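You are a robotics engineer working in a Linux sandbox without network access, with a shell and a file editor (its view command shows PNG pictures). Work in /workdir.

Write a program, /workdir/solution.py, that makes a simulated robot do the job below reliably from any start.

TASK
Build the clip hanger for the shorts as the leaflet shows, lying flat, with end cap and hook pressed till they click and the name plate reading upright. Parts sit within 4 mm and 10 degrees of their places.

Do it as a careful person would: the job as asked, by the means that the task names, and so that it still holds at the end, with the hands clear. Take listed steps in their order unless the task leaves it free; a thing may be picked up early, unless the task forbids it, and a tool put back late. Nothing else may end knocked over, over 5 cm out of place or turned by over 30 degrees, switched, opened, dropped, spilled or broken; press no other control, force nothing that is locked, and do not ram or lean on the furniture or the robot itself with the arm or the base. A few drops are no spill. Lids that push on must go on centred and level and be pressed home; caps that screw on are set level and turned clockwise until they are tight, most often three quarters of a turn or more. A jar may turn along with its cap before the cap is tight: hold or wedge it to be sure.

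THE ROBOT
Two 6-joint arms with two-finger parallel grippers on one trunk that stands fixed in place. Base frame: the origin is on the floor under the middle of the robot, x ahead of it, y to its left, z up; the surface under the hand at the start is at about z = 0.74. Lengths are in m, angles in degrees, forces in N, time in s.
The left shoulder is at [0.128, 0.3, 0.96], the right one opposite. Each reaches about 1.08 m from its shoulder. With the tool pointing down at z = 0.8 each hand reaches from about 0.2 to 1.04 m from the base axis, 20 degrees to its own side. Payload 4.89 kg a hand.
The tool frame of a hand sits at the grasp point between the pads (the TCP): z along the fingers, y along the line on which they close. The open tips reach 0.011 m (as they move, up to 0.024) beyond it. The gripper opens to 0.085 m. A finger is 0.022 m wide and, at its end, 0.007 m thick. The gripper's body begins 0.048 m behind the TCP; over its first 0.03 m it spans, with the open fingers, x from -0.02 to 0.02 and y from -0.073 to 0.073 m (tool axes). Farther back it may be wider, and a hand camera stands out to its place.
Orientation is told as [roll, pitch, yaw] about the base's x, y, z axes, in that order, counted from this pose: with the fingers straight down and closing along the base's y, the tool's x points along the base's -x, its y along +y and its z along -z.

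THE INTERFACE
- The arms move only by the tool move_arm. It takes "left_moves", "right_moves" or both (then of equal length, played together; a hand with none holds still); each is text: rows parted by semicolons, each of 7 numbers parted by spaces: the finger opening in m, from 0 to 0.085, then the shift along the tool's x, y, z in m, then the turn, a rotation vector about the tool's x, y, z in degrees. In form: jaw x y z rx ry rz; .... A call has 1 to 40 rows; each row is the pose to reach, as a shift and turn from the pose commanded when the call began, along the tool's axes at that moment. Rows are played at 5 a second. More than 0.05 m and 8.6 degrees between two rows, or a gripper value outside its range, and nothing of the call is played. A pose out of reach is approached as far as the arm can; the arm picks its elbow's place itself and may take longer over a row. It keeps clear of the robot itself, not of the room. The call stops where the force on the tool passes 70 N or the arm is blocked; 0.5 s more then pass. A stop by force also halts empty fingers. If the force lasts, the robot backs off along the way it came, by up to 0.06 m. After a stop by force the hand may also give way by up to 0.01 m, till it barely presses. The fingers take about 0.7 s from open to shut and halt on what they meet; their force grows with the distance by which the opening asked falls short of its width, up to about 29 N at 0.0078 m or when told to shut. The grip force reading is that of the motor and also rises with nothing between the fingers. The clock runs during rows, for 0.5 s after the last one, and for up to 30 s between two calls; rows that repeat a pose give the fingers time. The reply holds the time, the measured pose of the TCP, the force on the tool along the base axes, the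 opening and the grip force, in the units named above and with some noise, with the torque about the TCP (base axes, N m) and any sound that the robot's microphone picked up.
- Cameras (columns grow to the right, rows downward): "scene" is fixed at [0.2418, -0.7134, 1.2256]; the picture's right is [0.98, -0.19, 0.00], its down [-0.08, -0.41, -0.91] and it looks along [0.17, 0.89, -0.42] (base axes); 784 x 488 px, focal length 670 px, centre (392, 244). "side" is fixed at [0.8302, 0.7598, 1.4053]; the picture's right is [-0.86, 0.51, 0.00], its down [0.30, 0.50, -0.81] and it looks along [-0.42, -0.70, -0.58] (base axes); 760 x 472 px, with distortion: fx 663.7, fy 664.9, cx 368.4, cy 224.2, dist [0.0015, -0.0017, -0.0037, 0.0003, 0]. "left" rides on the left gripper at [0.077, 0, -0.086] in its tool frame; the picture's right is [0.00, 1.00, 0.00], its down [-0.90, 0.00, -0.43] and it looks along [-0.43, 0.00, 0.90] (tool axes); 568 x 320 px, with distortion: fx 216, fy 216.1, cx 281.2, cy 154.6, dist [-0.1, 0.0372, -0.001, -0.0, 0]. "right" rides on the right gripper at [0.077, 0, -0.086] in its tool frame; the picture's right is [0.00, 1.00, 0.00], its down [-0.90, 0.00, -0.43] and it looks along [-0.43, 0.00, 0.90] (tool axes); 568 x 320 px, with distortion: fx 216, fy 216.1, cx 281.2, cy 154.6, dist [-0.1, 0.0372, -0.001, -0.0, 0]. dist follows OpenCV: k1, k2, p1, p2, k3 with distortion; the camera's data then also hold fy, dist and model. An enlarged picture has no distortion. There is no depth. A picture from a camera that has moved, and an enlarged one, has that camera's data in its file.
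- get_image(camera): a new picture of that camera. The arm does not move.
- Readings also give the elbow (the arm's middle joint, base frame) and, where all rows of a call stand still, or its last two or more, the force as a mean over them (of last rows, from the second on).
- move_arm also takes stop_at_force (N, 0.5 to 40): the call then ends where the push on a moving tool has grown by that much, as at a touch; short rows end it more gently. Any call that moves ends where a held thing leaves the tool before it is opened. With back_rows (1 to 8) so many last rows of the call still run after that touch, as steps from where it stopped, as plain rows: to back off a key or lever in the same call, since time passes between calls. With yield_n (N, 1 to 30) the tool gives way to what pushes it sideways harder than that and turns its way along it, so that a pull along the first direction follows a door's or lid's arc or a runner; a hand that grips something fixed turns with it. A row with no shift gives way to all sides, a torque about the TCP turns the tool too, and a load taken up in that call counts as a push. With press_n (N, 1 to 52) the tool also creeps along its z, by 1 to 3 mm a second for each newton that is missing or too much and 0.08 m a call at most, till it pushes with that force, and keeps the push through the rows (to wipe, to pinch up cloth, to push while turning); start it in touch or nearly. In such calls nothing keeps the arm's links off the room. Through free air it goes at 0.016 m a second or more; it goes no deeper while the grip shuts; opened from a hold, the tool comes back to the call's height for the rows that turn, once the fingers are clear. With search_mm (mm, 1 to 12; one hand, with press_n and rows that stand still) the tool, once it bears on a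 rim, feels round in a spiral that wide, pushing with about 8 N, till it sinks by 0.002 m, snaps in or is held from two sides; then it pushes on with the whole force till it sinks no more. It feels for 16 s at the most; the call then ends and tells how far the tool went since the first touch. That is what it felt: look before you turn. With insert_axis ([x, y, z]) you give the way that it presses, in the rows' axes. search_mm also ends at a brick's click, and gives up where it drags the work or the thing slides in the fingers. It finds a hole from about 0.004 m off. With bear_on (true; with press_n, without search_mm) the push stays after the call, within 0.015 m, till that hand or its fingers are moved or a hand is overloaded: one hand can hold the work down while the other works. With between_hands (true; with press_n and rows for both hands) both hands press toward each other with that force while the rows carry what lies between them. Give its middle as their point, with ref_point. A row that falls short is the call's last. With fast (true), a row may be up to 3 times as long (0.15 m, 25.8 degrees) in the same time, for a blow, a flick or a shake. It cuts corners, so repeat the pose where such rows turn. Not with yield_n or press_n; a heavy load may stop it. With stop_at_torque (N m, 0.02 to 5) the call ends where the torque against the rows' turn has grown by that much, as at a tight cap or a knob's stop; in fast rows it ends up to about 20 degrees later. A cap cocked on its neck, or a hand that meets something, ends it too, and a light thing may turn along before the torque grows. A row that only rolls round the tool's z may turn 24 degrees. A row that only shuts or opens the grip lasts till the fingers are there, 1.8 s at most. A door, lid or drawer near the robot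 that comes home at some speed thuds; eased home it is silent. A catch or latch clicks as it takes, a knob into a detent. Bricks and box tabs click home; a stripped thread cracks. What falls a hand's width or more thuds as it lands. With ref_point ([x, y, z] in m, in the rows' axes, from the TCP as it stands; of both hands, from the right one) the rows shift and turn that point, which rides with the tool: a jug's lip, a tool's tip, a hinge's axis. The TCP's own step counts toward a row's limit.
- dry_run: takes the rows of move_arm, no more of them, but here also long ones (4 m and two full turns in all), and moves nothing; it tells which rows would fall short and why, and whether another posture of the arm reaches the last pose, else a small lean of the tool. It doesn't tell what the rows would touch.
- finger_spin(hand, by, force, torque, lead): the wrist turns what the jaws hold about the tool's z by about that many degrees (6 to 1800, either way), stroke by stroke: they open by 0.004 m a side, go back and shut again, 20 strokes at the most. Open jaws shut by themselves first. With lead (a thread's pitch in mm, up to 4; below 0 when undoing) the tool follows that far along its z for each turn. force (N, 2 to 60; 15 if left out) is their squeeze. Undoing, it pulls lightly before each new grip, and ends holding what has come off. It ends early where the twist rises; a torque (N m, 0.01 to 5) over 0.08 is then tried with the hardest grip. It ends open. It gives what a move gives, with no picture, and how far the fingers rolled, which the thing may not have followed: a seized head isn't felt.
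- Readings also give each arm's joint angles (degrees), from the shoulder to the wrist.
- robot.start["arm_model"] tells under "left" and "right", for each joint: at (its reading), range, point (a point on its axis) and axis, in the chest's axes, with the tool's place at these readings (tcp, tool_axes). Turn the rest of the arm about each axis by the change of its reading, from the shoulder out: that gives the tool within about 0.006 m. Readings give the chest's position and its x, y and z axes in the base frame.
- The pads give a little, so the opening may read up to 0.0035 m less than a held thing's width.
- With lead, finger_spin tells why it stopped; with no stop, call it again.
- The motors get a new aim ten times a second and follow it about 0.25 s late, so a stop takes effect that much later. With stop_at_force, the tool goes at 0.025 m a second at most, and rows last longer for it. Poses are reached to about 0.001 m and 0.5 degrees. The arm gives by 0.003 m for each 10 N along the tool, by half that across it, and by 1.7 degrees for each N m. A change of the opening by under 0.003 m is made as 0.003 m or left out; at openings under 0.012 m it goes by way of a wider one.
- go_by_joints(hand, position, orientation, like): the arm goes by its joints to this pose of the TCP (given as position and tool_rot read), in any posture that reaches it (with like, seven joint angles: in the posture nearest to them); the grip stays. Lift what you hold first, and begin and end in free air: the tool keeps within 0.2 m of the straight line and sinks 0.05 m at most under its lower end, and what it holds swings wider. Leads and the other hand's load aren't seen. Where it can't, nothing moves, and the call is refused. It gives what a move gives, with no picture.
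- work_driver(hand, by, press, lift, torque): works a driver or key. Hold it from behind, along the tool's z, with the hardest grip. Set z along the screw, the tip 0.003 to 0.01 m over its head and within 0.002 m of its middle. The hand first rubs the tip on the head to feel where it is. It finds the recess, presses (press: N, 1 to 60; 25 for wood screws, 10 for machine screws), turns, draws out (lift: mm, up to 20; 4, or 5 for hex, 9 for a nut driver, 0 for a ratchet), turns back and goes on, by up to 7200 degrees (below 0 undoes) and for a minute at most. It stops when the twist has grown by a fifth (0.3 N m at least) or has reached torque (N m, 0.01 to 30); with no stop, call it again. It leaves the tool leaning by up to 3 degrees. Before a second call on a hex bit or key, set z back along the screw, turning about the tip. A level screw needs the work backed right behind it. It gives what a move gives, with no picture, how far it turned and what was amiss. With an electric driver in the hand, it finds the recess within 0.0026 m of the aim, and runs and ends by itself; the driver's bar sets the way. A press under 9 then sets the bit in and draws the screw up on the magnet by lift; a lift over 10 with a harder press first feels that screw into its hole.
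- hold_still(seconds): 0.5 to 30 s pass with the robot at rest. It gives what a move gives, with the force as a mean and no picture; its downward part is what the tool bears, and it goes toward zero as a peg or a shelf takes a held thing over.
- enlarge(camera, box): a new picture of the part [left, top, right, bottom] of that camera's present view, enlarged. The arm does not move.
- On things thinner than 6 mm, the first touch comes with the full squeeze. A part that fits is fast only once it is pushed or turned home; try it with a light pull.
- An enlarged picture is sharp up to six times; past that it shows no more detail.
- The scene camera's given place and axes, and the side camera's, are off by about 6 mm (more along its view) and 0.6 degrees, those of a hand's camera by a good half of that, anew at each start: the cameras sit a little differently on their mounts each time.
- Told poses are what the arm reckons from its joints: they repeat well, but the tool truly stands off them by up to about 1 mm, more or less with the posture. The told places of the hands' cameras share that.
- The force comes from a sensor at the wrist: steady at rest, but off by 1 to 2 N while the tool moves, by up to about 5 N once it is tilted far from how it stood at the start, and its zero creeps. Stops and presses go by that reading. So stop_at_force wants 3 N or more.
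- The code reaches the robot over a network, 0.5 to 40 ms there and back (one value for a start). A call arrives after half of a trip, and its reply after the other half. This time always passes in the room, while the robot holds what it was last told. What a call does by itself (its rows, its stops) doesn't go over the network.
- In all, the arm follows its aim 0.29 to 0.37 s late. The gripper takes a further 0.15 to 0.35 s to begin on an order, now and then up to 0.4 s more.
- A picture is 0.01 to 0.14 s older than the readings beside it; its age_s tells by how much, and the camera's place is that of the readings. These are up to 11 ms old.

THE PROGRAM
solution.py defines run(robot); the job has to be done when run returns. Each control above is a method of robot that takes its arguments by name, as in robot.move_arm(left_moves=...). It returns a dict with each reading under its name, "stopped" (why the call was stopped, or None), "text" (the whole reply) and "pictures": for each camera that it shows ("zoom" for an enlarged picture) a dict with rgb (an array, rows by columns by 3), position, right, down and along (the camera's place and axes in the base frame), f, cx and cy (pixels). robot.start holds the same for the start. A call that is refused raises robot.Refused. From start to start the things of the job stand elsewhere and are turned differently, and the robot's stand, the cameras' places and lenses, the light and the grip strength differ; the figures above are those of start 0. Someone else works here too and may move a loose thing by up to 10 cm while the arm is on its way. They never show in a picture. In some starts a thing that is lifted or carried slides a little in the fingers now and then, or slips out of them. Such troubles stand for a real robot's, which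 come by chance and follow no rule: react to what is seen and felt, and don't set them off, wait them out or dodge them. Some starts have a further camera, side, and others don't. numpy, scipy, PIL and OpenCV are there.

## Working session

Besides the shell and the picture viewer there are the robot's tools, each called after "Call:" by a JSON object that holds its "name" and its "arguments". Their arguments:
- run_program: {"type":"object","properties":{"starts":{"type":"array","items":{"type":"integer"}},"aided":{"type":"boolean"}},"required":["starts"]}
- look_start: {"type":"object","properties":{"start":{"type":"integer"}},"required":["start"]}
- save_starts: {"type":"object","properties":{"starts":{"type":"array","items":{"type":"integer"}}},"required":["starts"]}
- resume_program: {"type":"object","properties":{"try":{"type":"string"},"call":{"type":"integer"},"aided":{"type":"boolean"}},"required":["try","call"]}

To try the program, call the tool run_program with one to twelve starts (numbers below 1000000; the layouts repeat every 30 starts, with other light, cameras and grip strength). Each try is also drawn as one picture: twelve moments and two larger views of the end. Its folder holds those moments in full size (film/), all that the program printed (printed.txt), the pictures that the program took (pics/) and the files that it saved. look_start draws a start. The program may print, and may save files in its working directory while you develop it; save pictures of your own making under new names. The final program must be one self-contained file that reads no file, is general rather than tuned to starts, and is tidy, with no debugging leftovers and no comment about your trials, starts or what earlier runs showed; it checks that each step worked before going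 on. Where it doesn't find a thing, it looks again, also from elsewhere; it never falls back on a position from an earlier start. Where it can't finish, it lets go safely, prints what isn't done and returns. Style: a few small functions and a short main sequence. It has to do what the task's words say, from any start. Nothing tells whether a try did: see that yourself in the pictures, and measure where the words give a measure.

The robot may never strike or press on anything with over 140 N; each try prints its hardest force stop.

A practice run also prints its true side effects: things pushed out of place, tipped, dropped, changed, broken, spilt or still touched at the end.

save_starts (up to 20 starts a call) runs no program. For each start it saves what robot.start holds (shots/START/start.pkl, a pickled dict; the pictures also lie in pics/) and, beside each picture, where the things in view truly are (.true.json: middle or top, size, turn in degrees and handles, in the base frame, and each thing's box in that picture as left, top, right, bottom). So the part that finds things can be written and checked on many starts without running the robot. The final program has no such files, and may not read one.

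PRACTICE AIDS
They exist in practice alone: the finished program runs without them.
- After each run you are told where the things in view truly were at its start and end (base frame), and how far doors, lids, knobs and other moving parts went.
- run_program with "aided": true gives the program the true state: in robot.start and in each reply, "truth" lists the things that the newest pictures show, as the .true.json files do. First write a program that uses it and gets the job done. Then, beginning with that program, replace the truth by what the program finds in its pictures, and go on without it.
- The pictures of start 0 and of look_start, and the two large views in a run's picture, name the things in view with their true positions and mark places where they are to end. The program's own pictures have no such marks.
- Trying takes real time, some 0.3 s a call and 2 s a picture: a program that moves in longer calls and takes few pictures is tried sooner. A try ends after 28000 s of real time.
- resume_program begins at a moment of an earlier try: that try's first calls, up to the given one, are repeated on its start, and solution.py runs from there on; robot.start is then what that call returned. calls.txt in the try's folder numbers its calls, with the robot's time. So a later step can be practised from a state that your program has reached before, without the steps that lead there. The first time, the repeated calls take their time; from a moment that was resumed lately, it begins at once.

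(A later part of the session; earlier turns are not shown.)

```bash
cd /workdir; ls; ls src old/src1; cat src/a_geom.py src/b_view.py
```

```text
cal0_left.npy
cal0_right.npy
gcal.py
gcal2.py
lib0.py
meas.py
meas2.py
mont.py
old
pics
runs
shots
solution.py
src
start0
t1.py
t2.py
t3.py
t4.py
t5.py
old/src1:
a_core.py
t_collect.py
t_mech1.py
t_mech2.py
t_mech3.py
t_mech4.py
t_mech5.py
t_mech6.py
t_mech7.py
t_util.py

src:
a_core.py
a_geom.py
b_view.py
c_parts.py
t_collect.py
t_mech1.py
t_mech2.py
t_mech3.py
t_mech4.py
t_mech5.py
t_mech6.py
t_mech7.py
t_util.py
"""Builds the clip hanger of the leaflet, lying flat on the green mat.

Lengths are in mm and angles in degrees. A pose is a 4 x 4 matrix. The frame's own x points
to the hook and its y to the end cap; every other part is gripped across its own y.
"""
from dataclasses import dataclass

import cv2
import numpy as np
from scipy.ndimage import gaussian_filter1d
from scipy.optimize import least_squares
from scipy.spatial import cKDTree
from scipy.spatial.transform import Rotation

TABLE = 740                     # about where the work surface is
MAT = (210, 340, 6)             # half depth, half width and thickness of the mat
MAT_RGB = np.array([75.0, 115.0, 95.0])
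GRID = 20                       # spacing of the lines on the mat
CONTRAST = np.array([[0.3, 1, 0], [0.4, -1, 1], [0.3, 0, -1]])   # brightness and two colour differences
TIP = 24                        # from the TCP to the tips of nearly shut fingers
OPEN = 85
CARRY = 24                      # lift that clears all that lies on the mat


class Trouble(Exception):
    """A step did not go as planned."""


# ---------------------------------------------------------------- geometry

def pose(x=0.0, y=0.0, z=0.0, yaw=0.0, pitch=0.0, roll=0.0):
    matrix = np.eye(4)
    matrix[:3, :3] = Rotation.from_euler("ZYX", [yaw, pitch, roll], degrees=True).as_matrix()
    matrix[:3, 3] = x, y, z
    return matrix


def numbers(matrix):
    """The x, y, z, yaw, pitch and roll of a pose."""
    return np.append(matrix[:3, 3], Rotation.from_matrix(matrix[:3, :3]).as_euler("ZYX", degrees=True))


def inverse(matrix):
    return np.linalg.inv(matrix)


def at(matrix, points):
    """Points given in a pose's own axes, in the outer ones."""
    return np.asarray(points, float) @ matrix[:3, :3].T + matrix[:3, 3]


def wrap(angle, period=360):
    return (angle + period / 2) % period - period / 2


def box(x0, x1, y0, y1):
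    """Corners, counterclockwise as in all outlines."""
    return np.array([(x0, y0), (x1, y0), (x1, y1), (x0, y1)], float)


def mirrored(*corners):
    """The outline whose half on the -y side has these corners."""
    return np.array([*corners, *[(x, -y) for x, y in corners[::-1]]], float)


def wire(half, *path):
    """The outline of a band of this half width along a path."""
    path = np.array(path, float)
    steps = np.diff(path, axis=0)
    sides = steps[:, ::-1] * [1, -1] / np.linalg.norm(steps, axis=1)[:, None]
    mitre = np.vstack([sides[:1], sides]) + np.vstack([sides, sides[-1:]])
    mitre *= 2 * half / (mitre ** 2).sum(axis=1)[:, None]
    return np.vstack([path + mitre, (path - mitre)[::-1]])


def lifted(points, z=0.0):
    return np.insert(np.asarray(points, float), 2, z, axis=-1)


def rim(outline, z=0.0):
    """Points along an outline, about 1 mm apart, and the outward normals there."""
    points, normals = [], []
    for start, end in zip(outline, np.roll(outline, -1, axis=0)):
        length = np.linalg.norm(end - start)
        for share in (np.arange(int(length)) + 0.5) / max(int(length), 1):
            points.append(start + share * (end - start))
            normals.append((end - start)[::-1] * [1, -1] / length)
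    return lifted(points, z), lifted(normals)


def raster(middle, half_x, half_y, step):
    """A field of points round a pose: rows run along its x, columns along its y."""
    x, y = np.meshgrid(*(np.arange(-round(h / step), round(h / step) + 1) * step for h in (half_x, half_y)), indexing="ij")
    return at(middle, np.dstack([x, y, 0 * x]))


# ---------------------------------------------------------------- pictures

class View:
    """A picture, its colours evened out by the mat's, and its camera as corrected by `mount`."""

    def __init__(self, picture, mount=np.eye(4)):
        rgb = picture["rgb"].astype(np.float32)
        green = (rgb[..., 1] > 1.15 * rgb[..., 0] + 3) & (rgb[..., 1] > rgb[..., 2])
        self.rgb = rgb * (MAT_RGB / np.median(rgb[green], axis=0)).astype(np.float32) if green.mean() > 0.03 else rgb
        self.focal, self.centre = picture["f"], np.array([picture["cx"], picture["cy"]])
        self.told = pose(*1000 * np.array(picture["position"]))
        self.told[:3, :3] = Rotation.from_matrix(np.transpose([picture[k] for k in ("right", "down", "along")])).as_matrix()
        self.correct(mount)

    def correct(self, mount):
        self.camera = self.told @ mount
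        self.eye = self.camera[:3, 3]
        return self

    def pixels(self, points):
        rays = (points - self.eye) @ self.camera[:3, :3]
        return self.centre + self.focal * rays[..., :2] / rays[..., 2:]

    def ground(self, pixels, z):
        rays = lifted((pixels - self.centre) / self.focal, 1) @ self.camera[:3, :3].T
        return self.eye + rays * (z - self.eye[2]) / rays[..., 2:]

    def sample(self, points):
        """Colours at a 2-d field of points; NaN outside the picture."""
        return cv2.remap(self.rgb, self.pixels(points).astype(np.float32), None, cv2.INTER_LINEAR, borderValue=[np.nan] * 3)


def mosaic(views, points):
    """Colours at the points, each from the view that looks most straight down on it."""
    colours = np.array([view.sample(points) for view in views])
    slant = np.array([np.linalg.norm(points - view.eye, axis=-1) for view in views]) + 1e4 * np.isnan(colours[..., 0])
    return np.take_along_axis(colours, slant.argmin(axis=0)[None, ..., None], 0)[0]


def likeness(colours, colour):
    """How well each pixel matches a kind of surface, 0 to 1."""
    r, g, b = np.moveaxis(np.log(colours + 8), -1, 0)

    def over(value, limit, soft):
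        return np.nan_to_num(np.clip((value - limit) / soft + 0.5, 0, 1))

    grey = over(r - g, -0.13, 0.12) * over(b - r, -0.14, 0.08) * over(r - b, -0.25, 0.1)
    return {"mat": over(g - r, 0.13, 0.12) * over(g - b, 0.02, 0.06),
            "wood": over(r - b, 0.42, 0.2) * over(g - r, -0.6, 0.1),
            "red": over(r - g, 0.7, 0.2),
            "blue": over(b - g, 0.13, 0.1) * over(b - r, 0.25, 0.1),
            "grey": grey,
            "black": grey * over(-g, -4.65, 0.3),
            "metal": grey * over(g, 4.4, 0.3)}[colour].astype(np.float32)


def grid_lines(view, mat):
    """Pixels on the mat's printed lines: those across its x, and those across its y."""
    middle = view.ground(np.array(view.rgb.shape[1::-1]) / 2, mat[2, 3])
    step = 0.25
    points = raster(pose(*middle, numbers(mat)[3]), 100, 100, step)
    colours = np.nan_to_num(view.sample(points))
    bare = cv2.erode(likeness(cv2.blur(colours, (9, 9)), "mat"), np.ones((21, 21))) > 0.5
    light = np.log(colours.sum(axis=-1) + 10)
    for axis, (image, mask, field) in enumerate([(light, bare, points), (light.T, bare.T, points.swapaxes(0, 1))]):
        strips = gaussian_filter1d(gaussian_filter1d(image, 8, axis=1)[:, ::16], 2, axis=0)
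        flanks = np.maximum(np.roll(strips, 7, axis=0), np.roll(strips, -7, axis=0))
        before, here, after = strips[:-2], strips[1:-1], strips[2:]
        peak = (here > before) & (here >= after) & (mask[:, ::16] & (strips > flanks + 0.02))[1:-1]
        shift = (before - after)[peak] / (before - 2 * here + after)[peak] / 2
        yield view.pixels(field[1:-1, ::16][peak] + np.outer(shift * step, mat[:3, axis]))


def fit_mount(views, mat):
    """The camera's error on its mount, and the mat's pose, that put all views' lines on one grid."""
    lines = [list(grid_lines(view, mat)) for view in views]

    def across(guess):
        mount, plane = pose(*guess[:6]), mat @ pose(0, 0, *guess[6:8])
        return [np.concatenate([view.correct(mount).ground(seen[axis], plane[2, 3]) - plane[:3, 3]
                                for view, seen in zip(views, lines)]) @ plane[:3, axis] for axis in (0, 1)]

    def phases(guess):
        return np.array([np.exp(2j * np.pi * values / GRID).mean() for values in across(guess)])

    def misfit(guess, scale):
        off = np.concatenate([wrap(values - start, GRID) for values, start in zip(across(guess), guess[8:])])
        return np.append(scale * np.arctan(off / scale), guess[:8] / [5, 5, 5, 0.5, 0.5, 0.5, 5, 5])

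    shifts = np.arange(-12, 13, 2)
    guess = max((np.array([a, b, 0, 0, 0, 0, 0, 0]) for a in shifts for b in shifts), key=lambda g: abs(phases(g)).sum())
    guess = np.append(guess, np.angle(phases(guess)) / (2 * np.pi) * GRID)
    for scale in (3, 1, 0.4):
        guess = least_squares(misfit, guess, args=(scale,)).x
    if np.median(abs(misfit(guess, 10))) > 0.4:
        raise Trouble("the camera could not be set by the mat's grid")
    return pose(*guess[:6]), mat @ pose(0, 0, *guess[6:8])
```

```bash
cd /workdir; cat src/c_parts.py; cat src/a_core.py
```

```text
# ---------------------------------------------------------------- parts

@dataclass(eq=False)
class Part:
    """A part of the hanger. Its origin lies at half its height, on the axis of its hole or pin."""
    name: str
    colour: str
    outline: np.ndarray
    top: float                  # height over the origin at which the outline is seen
    rise: float                 # height of the origin over the mat
    seat: np.ndarray            # pose in the frame's axes when the hanger is built
    grip: tuple = (0, -5)       # x and z of the fingertips when they hold it
    width: float = 16           # opening of the fingers then
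    period: float = 360         # turn after which it is the same
    marks: tuple = ()           # light and dark on its top, which tell its ends apart
    place: np.ndarray = None    # pose at which it was last seen
    seated: bool = False

    def footprint(self, place):
        return at(place, rim(self.outline)[0])[:, :2]


def make_parts():
    frame = mirrored((8, -30), (-16.5, -135), (-50, -135), (-50, -153), (-10, -153), (-3, -151), (1, -146), (50, -30))
    hook = wire(1.9, (-55.3, 0), (5.5, 0), (16.6, -13.7), (27.7, -20.2), (40.6, -20.2), (50.1, -12.1),
                (53.3, 0), (50.1, 12.1), (40.6, 20.2), (27.3, 20.2))
    rod = mirrored((-167.5, -4), (-163.5, -5), (-149.5, -5), (-149.5, -2.1), (164, -2.1), (167.5, -1.3))
    cap = mirrored((-9.5, -7.8), (4.5, -7.8), (9.5, -3.8))
    text = (" " * 44,) * 5 + ("      ###  #  ##  #### ##### ##### ####     ",
                              "     ##    #  ## #   # ##  #   #  ##        ",
                              "      ###  ##### #   # #####   #   ####     ",
                              "         # #  ## #   # ## ##   #      #     ",
                              "      ###  #  ##  ###  ##  #   #   ####     ") + (" " * 44,) * 5
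    return [Part("frame", "wood", frame, 7.7, 8, pose()),
            Part("sleeve", "black", box(-111, 111, -8, 8), 7.7, 8, pose(-40, yaw=90), period=180),
            Part("rod", "metal", rod, 1.1, 13, pose(-40, -3.5, yaw=90), (-32, -5), 6, marks=("#" + " " * 17, "#" * 18, "#" + " " * 17)),
            *[Part(f"{side} clip", "grey", box(-29, 29, -10.8, 10.8), 8, 8, pose(-50, y), (-17, -5), 22, marks=(" ####",))
              for side, y in (("right", -123), ("left", 123))],
            Part("hook", "metal", hook, 0.9, 10, pose(90), grip=(-7.5, -4.5), width=5),
            Part("end cap", "black", cap, 0, 6.8, pose(-40, 163, yaw=90), (4, -4.8), 15.5, marks=("     #", *["      "] * 3, "     #")),
            Part("cube", "red", box(-8, 8, -8, 8), 7.7, 8, pose(58.7), grip=(4.5, -5), period=180),
            Part("name plate", "blue", box(-22, 22, -7.5, 7.5), 5.7, 6, pose(21, z=9, yaw=-90), (0, 0), 15, marks=text)]


def stencil(outline, yaw, step):
    """Weights that average over an outline, and weights that average over a border round it."""
    half = int((np.linalg.norm(outline, axis=1).max() + 8) / step)
    corners = at(pose(yaw=yaw), lifted(outline))[:, 1::-1] / step + half
    fine = cv2.fillPoly(np.zeros((6 * half + 3,) * 2, np.uint8), [np.round(3 * corners + 1).astype(np.int32)], 255)
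    inside = cv2.resize(fine, (2 * half + 1,) * 2, interpolation=cv2.INTER_AREA).astype(np.float32)
    gap = cv2.distanceTransform((inside < 64).astype(np.uint8), cv2.DIST_L2, 3) * step
    border = ((gap > 2.5) & (gap < 7)).astype(np.float32)
    return inside / inside.sum(), border / border.sum()


def match(views, part, middle, half, step, turns, others):
    """Score and pose of a part's best match in a level field round a pose, leaving out the other parts."""
    field = raster(middle @ pose(z=part.top), *half, step)
    colours = mosaic(views, field)
    free = np.ones(field.shape[:2], np.uint8)
    for other in others:
        corners = at(inverse(middle) @ other.place, lifted(other.outline))[:, 1::-1] / step + np.array(free.shape[::-1]) // 2
        cv2.polylines(cv2.fillPoly(free, [np.int32(corners.round())], 0), [np.int32(corners.round())], True, 0, int(4 / step))
    fit = likeness(colours, part.colour) * free
    misfit = np.maximum(fit, likeness(colours, "grey") * free) + np.isnan(colours[..., 0])
    found = []
    for yaw in turns:
        inside, border = stencil(part.outline, yaw, step)
        scores = cv2.filter2D(fit, -1, inside, borderType=cv2.BORDER_CONSTANT) - 1 + cv2.filter2D(1 - misfit, -1, border, borderType=cv2.BORDER_CONSTANT)
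        found.append((scores.max(), yaw, np.unravel_index(scores.argmax(), scores.shape)))
    score, yaw, cell = max(found)
    return score, middle @ pose(*at(inverse(middle), field[cell])[:2], yaw=yaw)


def edges(view, part, place, reach):
    """Points of a part's outline, how far out the picture shows its edge, and which way is out."""
    points, normals = rim(part.outline, part.top)
    world, out = at(place, points), normals @ place[:3, :3].T
    sight = (view.eye - world) / (view.eye - world)[:, 2:]
    offsets = np.arange(-reach - 1.5, reach + 1.6, 0.1)
    colours = view.sample(world[:, None] + out[:, None] * offsets[:, None])
    seen = ~np.isnan(colours).any(axis=(1, 2)) & ((sight * out).sum(axis=1) * part.top < 0.5)
    colours = gaussian_filter1d(np.nan_to_num(colours), 1, axis=0)
    blur = max(2.5, 7 * (view.eye[2] - place[2, 3]) / view.focal)
    change = np.linalg.norm(gaussian_filter1d(colours, blur, axis=1, order=1) @ CONTRAST, axis=-1)
    inside = likeness(gaussian_filter1d(colours, blur, axis=1), part.colour)
    score = change[:, 15:-15] * inside[:, 5:-25] * (1.3 - inside[:, 25:-5])
    found = offsets[15:-15][score.argmax(axis=1)]
    found[score.max(axis=1) < 0.2] = np.nan
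    return points[seen], (world + out * found[:, None])[seen], out[seen]


def refine(views, part, place, free=0.02):
    """Fits a part's outline to the edges in the views. Gives the pose and the share of the outline that fits."""
    start = place
    for reach in (3, 1.5, 1):
        seen = [(view.eye, *edges(view, part, place, reach)) for view in views]

        def misfit(change):
            offs = []
            for eye, points, found, out in seen:
                world = at(start @ pose(*change), points)
                level = eye + (world - eye) * (found[:, 2:] - eye[2]) / (world[:, 2:] - eye[2])
                offs.append(np.nan_to_num(((found - level) * out).sum(axis=1), nan=reach))
            return np.concatenate([*offs, change / [30, 30, 30 * free, 30, 30 * free, 30 * free]])

        fit = least_squares(misfit, numbers(inverse(start) @ place), loss="cauchy", f_scale=reach / 3)
        place = start @ pose(*fit.x)
    return place, np.mean(abs(fit.fun[:-6]) < 0.6) if len(fit.fun) > 30 else 0


def right_way(views, part, place):
    """The pose or its reverse, whichever the light and dark on the part's top agree with."""
    if not part.marks:
        return place
    marks = np.array([[sign == "#" for sign in row] for row in part.marks[::-1]], float).T
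    light = mosaic(views, raster(place @ pose(z=part.top), *part.outline.max(axis=0), 0.25))[..., 1]
    light = cv2.resize(np.log(np.nan_to_num(light) + 8), marks.shape[::-1], interpolation=cv2.INTER_AREA)
    return place if (light * (marks - marks[::-1, ::-1])).sum() > 0 else place @ pose(yaw=180)

"""Builds the clip hanger of the leaflet, lying flat on the green mat.

A pose is [x, y, z, yaw]: the middle of a part's underside (of a wire: of its axis) and its
turn in degrees. In the finished hanger all parts have the frame's yaw; the frame's own x
points to the hook and its y to the end cap.
"""
from dataclasses import dataclass

import cv2
import numpy as np
from scipy.ndimage import gaussian_filter1d
from scipy.optimize import least_squares
from scipy.spatial.transform import Rotation

MM = 0.001
UP = np.array([0.0, 0.0, 1.0])
TABLE = 0.74                    # about where the work surface is
TIP = 0.024                     # from the TCP to the tips of nearly shut fingers
OPEN = 0.085
GRID = 0.02                     # spacing of the lines on the mat
MAT_RGB = np.array([75.0, 115.0, 95.0])


class Trouble(Exception):
    """A step did not go as planned."""


# ---------------------------------------------------------------- geometry

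def turn(yaw, tilt=(0, 0)):
    """Turns about z, then leans about the base's x and y (degrees)."""
    return (Rotation.from_rotvec([*tilt, 0], degrees=True) * Rotation.from_euler("z", yaw, degrees=True)).as_matrix()


def wrap(angle, period=360):
    return (angle + period / 2) % period - period / 2


def at(pose, point):
    """Points given in a pose's own axes, in the base frame."""
    return pose[:3] + np.asarray(point, float) @ turn(pose[3]).T


def within(pose, point):
    """Points of the base frame in a pose's own axes."""
    return (np.asarray(point)[..., :3] - pose[:3]) @ turn(pose[3])


def shifted(pose, x=0.0, y=0.0, z=0.0, yaw=0.0):
    """A pose moved along its own axes (mm) and turned."""
    return np.array([*at(pose, np.array([x, y, z]) * MM), pose[3] + yaw])


def polygon(*corners):
    """Corners in mm, counterclockwise, as points in m."""
    return np.array([[x, y, 0] for x, y in corners]) * MM


def box(x0, x1, y0, y1):
    return polygon((x0, y0), (x1, y0), (x1, y1), (x0, y1))


def wire(half, *path):
    """Outline of a band of this half width along a path (mm)."""
    path = np.array(path, float)
    steps = np.diff(path, axis=0)
    sides = steps[:, ::-1] * [1, -1] / np.linalg.norm(steps, axis=1)[:, None]
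    mitre = np.vstack([sides[:1], sides]) + np.vstack([sides, sides[-1:]])
    mitre *= 2 * half / (mitre ** 2).sum(axis=1)[:, None]
    return polygon(*(path + mitre), *(path - mitre)[::-1])


def raster(pose, half_x, half_y, step):
    """A level field of points round a pose: rows run along its x, columns along its y."""
    x, y = np.meshgrid(*(np.arange(-round(h / step), round(h / step) + 1) * step for h in (half_x, half_y)), indexing="ij")
    return at(pose, np.dstack([x, y, 0 * x]))


# ---------------------------------------------------------------- pictures

class View:
    """A picture, its colours evened out by the mat's, and its camera as corrected by `mount`."""

    def __init__(self, picture, mount=np.zeros(6)):
        self.picture = picture
        rgb = picture["rgb"].astype(np.float32)
        green = (rgb[..., 1] > 1.15 * rgb[..., 0] + 3) & (rgb[..., 1] > rgb[..., 2])
        self.rgb = rgb * (MAT_RGB / np.median(rgb[green], axis=0)).astype(np.float32) if green.mean() > 0.03 else rgb
        self.told = Rotation.from_matrix(np.array([picture[k] for k in ("right", "down", "along")]).T).as_matrix()
        self.centre = np.array([picture["cx"], picture["cy"]])
        self.correct(mount)

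    def correct(self, mount):
        self.eye = self.picture["position"] + self.told @ mount[:3]
        self.axes = self.told @ Rotation.from_rotvec(mount[3:6]).as_matrix()
        return self

    def pixels(self, points):
        rays = (points - self.eye) @ self.axes
        return self.centre + self.picture["f"] * rays[..., :2] / rays[..., 2:]

    def ground(self, pixels, z):
        rays = np.insert((pixels - self.centre) / self.picture["f"], 2, 1, axis=-1) @ self.axes.T
        return self.eye + rays * (z - self.eye[2]) / rays[..., 2:]

    def sample(self, points):
        """Colours at a 2-d field of points; NaN outside the picture."""
        return cv2.remap(self.rgb, self.pixels(points).astype(np.float32), None, cv2.INTER_LINEAR, borderValue=[np.nan] * 3)


def mosaic(views, points):
    """Colours at the points, each from the view that looks most straight down on it."""
    colours = np.array([view.sample(points) for view in views])
    slant = np.array([np.linalg.norm(points - view.eye, axis=-1) for view in views]) + np.isnan(colours[..., 0])
    return np.take_along_axis(colours, slant.argmin(axis=0)[None, ..., None], 0)[0]


def likeness(colours, colour):
    """How well each pixel matches a kind of surface, 0 to 1."""
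    r, g, b = np.moveaxis(np.log(colours + 8), -1, 0)

    def over(value, limit, soft):
        return np.nan_to_num(np.clip((value - limit) / soft + 0.5, 0, 1))

    grey = over(r - g, -0.13, 0.12) * over(b - r, -0.14, 0.08) * over(r - b, -0.25, 0.1)
    return {"mat": over(g - r, 0.13, 0.12) * over(g - b, 0.02, 0.06),
            "wood": over(r - b, 0.42, 0.2) * over(g - r, -0.6, 0.1),
            "red": over(r - g, 0.7, 0.2),
            "blue": over(b - g, 0.13, 0.1) * over(b - r, 0.25, 0.1),
            "grey": grey,
            "black": grey * over(-g, -4.65, 0.3),
            "metal": grey * over(g, 4.4, 0.3)}[colour].astype(np.float32)


def grid_lines(view, mat):
    """Pixels on the mat's printed lines: those across its x, and those across its y."""
    middle = view.ground(np.array(view.rgb.shape[1::-1]) / 2, mat[2])
    step = 0.25 * MM
    points = raster(np.array([*middle, mat[3]]), 0.1, 0.1, step)
    colours = np.nan_to_num(view.sample(points))
    bare = cv2.erode(likeness(cv2.blur(colours, (9, 9)), "mat"), np.ones((21, 21))) > 0.5
    light = np.log(colours.sum(axis=-1) + 10)
    for axis, (image, mask, field) in enumerate([(light, bare, points), (light.T, bare.T, points.swapaxes(0, 1))]):
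        strips = gaussian_filter1d(image, 8, axis=1)[:, ::16]
        ridge = (gaussian_filter1d(strips, 2, axis=0) - gaussian_filter1d(strips, 8, axis=0)) * mask[:, ::16]
        before, here, after = ridge[:-2], ridge[1:-1], ridge[2:]
        peak = (here > before) & (here >= after) & (here > 0.015) & (before * after > 0)
        shift = (before - after)[peak] / (before - 2 * here + after)[peak] / 2
        yield view.pixels(field[1:-1, ::16][peak] + np.outer(shift * step, turn(mat[3])[:, axis]))


def fit_mount(views, mat):
    """The camera's error on its mount, and the mat's height, that put all views' lines on one grid."""
    lines = [list(grid_lines(view, mat)) for view in views]

    def across(guess):
        plane = mat + [0, 0, guess[6], np.degrees(guess[7])]
        return [np.concatenate([within(plane, view.correct(guess).ground(seen[axis], plane[2]))[:, axis]
                                for view, seen in zip(views, lines)]) for axis in (0, 1)]

    def phases(guess):
        return np.array([np.exp(2j * np.pi * values / GRID).mean() for values in across(guess)])

    def misfit(guess, scale):
        off = np.concatenate([wrap(values - start, GRID) for values, start in zip(across(guess), guess[8:])]) / MM
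        return np.append(scale * np.arctan(off / scale), guess[:8] / 0.005)

    shifts = np.arange(-12, 13, 2) * MM
    guess = max((np.array([a, b, 0, 0, 0, 0, 0, 0]) for a in shifts for b in shifts), key=lambda g: abs(phases(g)).sum())
    guess = np.append(guess, np.angle(phases(guess)) / (2 * np.pi) * GRID)
    for scale in (3, 1, 0.4):
        guess = least_squares(misfit, guess, args=(scale,), x_scale=MM).x
    if np.percentile(abs(misfit(guess, 10)), 80) > 0.6:
        raise Trouble("the camera could not be set by the mat's grid")
    return guess[:6], mat[2] + guess[6]


# ---------------------------------------------------------------- arms

class Arm:
    """One arm. Its place is that of the fingertips' middle; yaw 0 closes along y, camera toward the robot."""

    def __init__(self, robot, name):
        self.robot, self.name, self.side = robot, name, 1 if name == "left" else -1
        self.reply, self.jaw, self.mount = robot.start, OPEN, np.zeros(6)
        self.tcp, self.axes = self.measured()
        self.yaw, self.tilt = self.read("tool_rot")[2], np.zeros(2)
        self.lens = robot.start["pictures"][name]
        self.eye = (self.lens["position"] - self.tcp) @ self.axes
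        self.sight = self.axes.T @ View(self.lens).axes
        self.root = np.array(robot.start["arm_model"][name]["point"][0][:2]) + robot.start["chest position"][:2]

    def read(self, what):
        return np.array(self.reply[f"{self.name}_{what}"], float)

    def measured(self):
        rotation = Rotation.from_euler("xyz", self.read("tool_rot"), degrees=True).as_matrix()
        return self.read("position"), rotation @ np.diag([-1.0, 1, -1])

    @property
    def pose(self):
        return np.array([*(self.tcp + TIP * self.axes[:, 2]), self.yaw])

    def slack(self, pose):
        """Degrees by which the wrist could still turn at this pose."""
        x, y = pose[:2] - self.root
        heading = np.degrees(np.arctan2(y, x) + self.side * np.arcsin(min(1, 0.134 / np.hypot(x, y))))
        return 175 - abs(pose[3] - heading)

    def move(self, pose, jaw=None, tilt=(0, 0), step=0.04, rest=1, loaded=False, **options):
        """Goes straight to a pose. Tells why the call was stopped, if it was."""
        self.jaw = self.jaw if jaw is None else jaw
        start, end = np.append(self.pose, self.tilt), np.append(pose, tilt)
        count = int(np.ceil(max(np.linalg.norm(end[:3] - start[:3]) / step, np.linalg.norm(end[3:] - start[3:]) / 7, 1)))
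        path = [start + (end - start) * k / count for k in [*range(1, count + 1)] + [count] * rest]
        for first in range(0, len(path), 40):
            rows = []
            for point in path[first:first + 40]:
                axes = turn(point[3], point[4:]) @ np.diag([-1.0, 1, -1])
                tcp = point[:3] - TIP * axes[:, 2]
                rows.append([self.jaw, *(tcp - self.tcp) @ self.axes, *Rotation.from_matrix(self.axes.T @ axes).as_rotvec(degrees=True)])
            text = ";".join(" ".join(f"{value:.5f}" for value in row) for row in rows)
            self.reply = self.robot.move_arm(**{f"{self.name}_moves": text}, **options)
            self.follow(tcp, axes, point, 1 if self.reply["stopped"] else 0 if loaded or first + 40 < len(path) else 0.3)
            if self.reply["stopped"]:
                return self.reply["stopped"]
        return None

    def follow(self, tcp, axes, point, trust):
        """Keeps track of the commanded pose, from which the next rows count, by blending the readings in."""
        real_tcp, real_axes = self.measured()
        error = Rotation.from_matrix(real_axes @ axes.T).as_rotvec(degrees=True)
        if trust and (np.linalg.norm(real_tcp - tcp) > 3 * MM or np.linalg.norm(error) > 1.5):
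            trust = 1
        self.tcp = tcp + trust * (real_tcp - tcp)
        self.axes = Rotation.from_rotvec(trust * error, degrees=True).as_matrix() @ axes
        self.yaw, self.tilt = point[3] + trust * error[2], point[4:] + trust * error[:2]

    def reach(self, pose, **options):
        """A move through free air, which has to arrive."""
        stopped = self.move(pose, **options)
        if stopped or np.linalg.norm(self.pose[:3] - pose[:3]) > 4 * MM:
            raise Trouble(f"the {self.name} hand did not get to {np.round(pose, 3)}: {stopped}")

    def travel(self, pose, height, **options):
        """Up to this height if lower, across, and down to the pose."""
        if self.pose[2] < height - MM:
            self.reach(np.array([*self.pose[:2], height, self.yaw]), tilt=self.tilt, rest=0)
        self.reach(np.array([*pose[:2], max(height, pose[2]), pose[3]]), **options)
        if pose[2] < height:
            self.reach(pose, **options)

    def picture(self, points=None):
        """An enlarged picture of these points, or of all that lies above the fingers in the view."""
        height, width = self.lens["rgb"].shape[:2]
        corners = np.array([[0.17 * width, 0], [0.83 * width, 0.6 * height]])
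        if points is not None:
            rays = (points - self.tcp - self.axes @ self.eye) @ self.axes @ self.sight
            lens = np.array([[self.lens["f"], 0, self.lens["cx"]], [0, self.lens["f"], self.lens["cy"]], [0, 0, 1]])
            pixels = cv2.projectPoints(rays - self.mount[:3], np.zeros(3), np.zeros(3), lens, np.array(self.lens.get("dist", np.zeros(5))))[0][:, 0]
            corners = np.array([np.clip(pixels.min(axis=0), 0, [width - 40, height - 40]), np.clip(pixels.max(axis=0), 40, [width, height])])
        reply = self.robot.enlarge(camera=self.name, box=[int(value) for value in corners.ravel()])
        return View(reply["pictures"]["zoom"], self.mount)

    def hover(self, spot, height, slant=12, tilt=(0, 0)):
        """Puts the camera this high over a spot, which it sees ahead at a slant; the hand takes the spot's yaw."""
        eye = at(spot, [-height * np.tan(np.radians(slant)), 0, height])
        tip = eye - turn(spot[3], tilt) @ ((self.eye - TIP * UP) * [-1, 1, -1])
        self.travel(np.append(tip, spot[3]), min(tip[2], TABLE + 0.06), jaw=OPEN, tilt=tilt, rest=2)
```

```bash
cd /workdir; cat src/t_util.py; echo ------; cat src/t_mech7.py; echo ------; cat src/t_collect.py; echo -----; cat t1.py; echo ----; cat t4.py; echo ----; cat t5.py
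```

```text
import pickle
def say(tag,A):
    print(tag, A.name, 'pose',np.round(A.pose*[1000,1000,1000,1],1),'F',A.read('force'),'T',A.read('torque'),'w',A.read('width'),A.read('finger_force'),A.reply['stopped'], {k:v for k,v in A.reply.items() if not k.startswith(('left','right','chest','text','truth','pictures','stopped','arm_model'))})
def show(robot):
    r=robot.get_image(camera='scene')
    for t in r['truth']:
        if 'board' not in t['name'] and 'leaf' not in t['name']: print('    ',t['name'],t['centre'],t['yaw'],t['tilt'],t['foot_top_z'])
def arms(robot):
    s=pickle.load(open('/workdir/shots/0/start.pkl','rb'))
    s.update({k:v for k,v in robot.start.items() if k!='pictures'})
    class Fake:
        start=s
    out=[]
    for n in ('left','right'):
        A=Arm(Fake,n); A.robot=robot; A.eye=np.array([0.077,0,-0.086]); A.sight=np.array([[0,1,0],[-0.9026,0,-0.4305],[-0.4305,0,0.9026]]).T
        A.jaw=0 if A.read('finger_force')>10 else min(0.085,float(A.read('width'))); out.append(A)
    return out
------
def run(robot):
    L,R=arms(robot)
    Z=0.746
    F=np.array([0.4428,0.083,Z,-1.4])
    LT=(0,10); RT=(0,-30)
    hook=np.array([0.534,0.32,Z+0.010,0])
    R.travel(shifted(F,8-9.5-5,0,7.5),0.79,jaw=0.035,tilt=RT); say('right',R)
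    R.move(shifted(F,8-9.5-0.5,0,7.5),tilt=RT); say('right',R)
    L.travel(shifted(hook,-7-0.8,0,-4.5),0.80,jaw=0.024,tilt=LT); L.picture(at(hook,box(-60,30,-30,30)))
    L.move(L.pose,jaw=0,rest=4,tilt=LT); say('grip',L)
    L.travel(shifted(F,82.2+36,0,3.5),0.785,rest=2,tilt=LT); L.picture(at(shifted(F,80,0,8),box(-40,40,-30,30)))
    show(robot)
    for v in (24,14,6,0,-3,-6,-9,-12,-15,-18,-21,-24,-27):
        s=L.move(shifted(F,82.2+v,0,3.5),step=0.002,rest=2,loaded=True,tilt=LT); say(f'hook {v}',L); print('     R',L.reply['right_force'],L.reply['right_position'],L.reply['left_position'],L.reply['left_tool_rot'],L.reply['right_tool_rot'])
        if abs(L.read('force')[0])>30 or 'heard' in L.reply: break
    show(robot)
    robot.get_image(camera='side'); robot.get_image(camera='left'); robot.get_image(camera='right')
    L.move(shifted(F,82.2-3,0,3.5),step=0.002,loaded=True,tilt=LT); say('relax',L)
    L.move(L.pose,jaw=0.02,rest=3,tilt=LT); L.travel(np.array([0.42,0.5,1.0,0]),0.85)
    R.move(shifted(R.pose,x=-4),tilt=R.tilt); R.reach(shifted(R.pose,z=40),tilt=R.tilt)
    show(robot)
    R.hover(shifted(F,30,0,8),0.25); R.picture()
------

import pickle, time
def run(robot):
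    L, R = Arm(robot,'left'), Arm(robot,'right')
    D={}
    L.reach(np.array([0.42,0.5,1.0,0]))
    R.reach(np.array([0.42,0.0,1.08,0]),rest=2)
    v=R.picture(np.array([[0.25,-0.6,0.74],[0.25,0.6,0.74],[0.9,0,0.74]]))
    D['first']=v.picture
    pts=raster(np.array([0.55,0,TABLE,0]),0.4,0.6,0.004)
    m=cv2.morphologyEx((likeness(v.sample(pts),'mat')>0.5).astype(np.uint8),cv2.MORPH_OPEN,np.ones((3,3)))>0
    q=pts[m]; mat=np.array([q[:,0].max()-0.21,(q[:,1].max()+q[:,1].min())/2,TABLE+0.006,0]); print('mat',mat)
    D['survey']=[]
    for x,y in [(-115,190),(115,190),(115,-190),(-115,-190)]:
        R.hover(shifted(mat,x,y),0.33,slant=11); D['survey'].append(R.picture().picture)
    truth={}
    def tr():
        r=robot.get_image(camera='scene')
        for t in r['truth']: truth[(t['name'],round(t['centre'][0],2),round(t['centre'][1],2))]=t
    for t in robot.start['truth']: truth[(t['name'],round(t['centre'][0],2),round(t['centre'][1],2))]=t
    for A,B in ((R,L),(L,R)):
        B.travel(np.array([0.42,B.side*0.5,1.0,0]),0.9)
        views=[]
        for yaw,h,tilt,sl in [(0,.26,0,12),(0,.17,18,0),(0,.15,-18,30),(60,.16,0,12),(-60,.16,0,12),(-120,.16,0,12)]:
            A.hover(shifted(mat,0,A.side*60,0,A.side*yaw),h,slant=sl,tilt=(0,tilt)); views.append(A.picture())
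        D['cal'+A.name]=[v.picture for v in views]
        t0=time.time()
        try:
            A.mount,z=fit_mount(views,mat); print(A.name,np.round(A.mount*1000,2),z,time.time()-t0)
        except Trouble as e: print(e)
        D['mount'+A.name]=A.mount; D['z'+A.name]=z
        B0=mat
        for t in list(truth.values()):
            n=t['name']; c=np.array(t['centre'])
            if 'board' in n or 'leaflet' in n: continue
            if (c[1]>mat[1]+0.1)!=(A is L): continue
            big=max(t['size'])
            yaw={'waistband clip':wrap(t['yaw']+90,180),'name plate':wrap(t['yaw'],180),'rod end cap':90}.get(n,0)
            spot=np.array([*c,yaw]); h=0.14 if big<0.1 else 0.2 if big<0.25 else 0.26
            try:
                A.hover(spot,h)
                s=big*500+25
                v=A.picture(at(spot,box(-s,s,-s,s) if big<0.2 else box(-70,70,-s,s)))
            except Trouble as e: print(n,e); continue
            D.setdefault('close',[]).append((t,A.name,v.picture))
    D['truth']=list(truth.values()); D['mat']=mat
    pickle.dump(D,open('data.pkl','wb'))
-----
import pickle,glob,time
exec(open('src/a_geom.py').read()+open('src/b_view.py').read())
np.set_printoptions(suppress=True,precision=2,linewidth=200)
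for s in [0, 1, 2, 3, 4, 5, 7, 9, 10, 11, 12, 14]:
    D=pickle.load(open(f'runs/008_start{s}/data.pkl','rb'))
    mat=pose(*D['mat'][:3]*1000)
    for n in ('right','left'):
        t0=time.time()
        views=[View(p) for p in D['cal'+n]]
        try:
            m,mm=fit_mount(views,mat); 
            D['M'+n]=m; D['mat'+n]=mm
            print(s,n,numbers(m),numbers(mm),round(time.time()-t0,1),[ [len(l) for l in grid_lines(v,mat)] for v in views])
        except Trouble as e: print(s,n,e,[ [len(l) for l in grid_lines(v,mat)] for v in views])
    pickle.dump(D,open(f'runs/008_start{s}/data.pkl','wb'))
----
import pickle,glob,time,sys
exec(open('src/a_geom.py').read()+open('src/b_view.py').read()+open('src/c_parts.py').read())
np.set_printoptions(suppress=True,precision=1,linewidth=200)
NAME={'frame':'wooden hanger frame','sleeve':'non-slip sleeve','rod':'hanger rod','right clip':'waistband clip','left clip':'waistband clip','hook':'swivel hook','end cap':'rod end cap','cube':'size cube','name plate':'name plate'}
def truepose(t):
    c=np.array(t['centre'])*1000; n=t['name']
    yaw={'waistband clip':t['yaw']+90,'name plate':t['yaw'],'rod end cap':90,'non-slip sleeve':90,'hanger rod':90}.get(n,0)
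    return pose(*c,yaw)
STARTS=[0, 1, 2, 3, 4, 5, 7, 9, 10, 11, 12, 14]
if __name__=='__main__':
  for s in STARTS:
    D=pickle.load(open(f'runs/008_start{s}/data.pkl','rb'))
    t0=time.time()
    views=[View(p,D['Mright'] if s!=12 else np.eye(4)) for p in D['survey']]
    mat=pose(*D['mat'][:3]*1000); done=[]; out=[]
    for part in make_parts():
        size=np.ptp(part.outline,axis=0).max()
        sc,P=match(views,part,mat@pose(30,0,part.rise),(290,460),2,np.arange(0,180 if part.marks else part.period,min(15,500/size)),done)
        P=part.place=right_way(views,part,P); done.append(part)
        T=min([truepose(t) for t in D['truth'] if t['name']==NAME[part.name]]+[pose()],key=lambda T:np.linalg.norm(T[:2,3]-P[:2,3]))
        e=numbers(inverse(T)@P); out.append(f'{part.name[:5]} {sc:.2f} {np.hypot(*e[:2]):.0f} {wrap(e[3],part.period):.0f}')
    print(s,round(time.time()-t0,1),' | '.join(out))
----
from t4 import *
ims=[]; res={}
for s in STARTS:
    D=pickle.load(open(f'runs/008_start{s}/data.pkl','rb'))
    for t,n,p in D['close']:
        if s==12 and n=='right': continue
        v=View(p,D['M'+n]); T=truepose(t); T[2,3]+=D['mat'+n][2,3]-746
        part=[q for q in make_parts() if NAME[q.name]==t['name']][0]
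        if np.isnan(v.sample(at(T,lifted(part.outline))[None])).any(): continue
        t0=time.time()
        size=np.ptp(part.outline,axis=0).max(); half=abs(part.outline).max(axis=0)+25
        turns=np.arange(-6,6.1,1) if size>100 else np.arange(0,180,4)
        sc,P=match([v],part,T@pose(3,-2,0,2),half,0.5 if size<100 else 1,turns,[])
        P=right_way([v],part,P)
        Q,share=refine([v],part,P)
        res.setdefault(t['name'],[]).append(f"{s} {n} sc {sc:.2f} share {share:.2f} coarse {numbers(inverse(T)@P)[[0,1,3]]} fine {numbers(inverse(T)@Q)} {time.time()-t0:.1f}s")
for k,r in res.items():
    print(k); print('\n'.join('   '+a for a in r))
```

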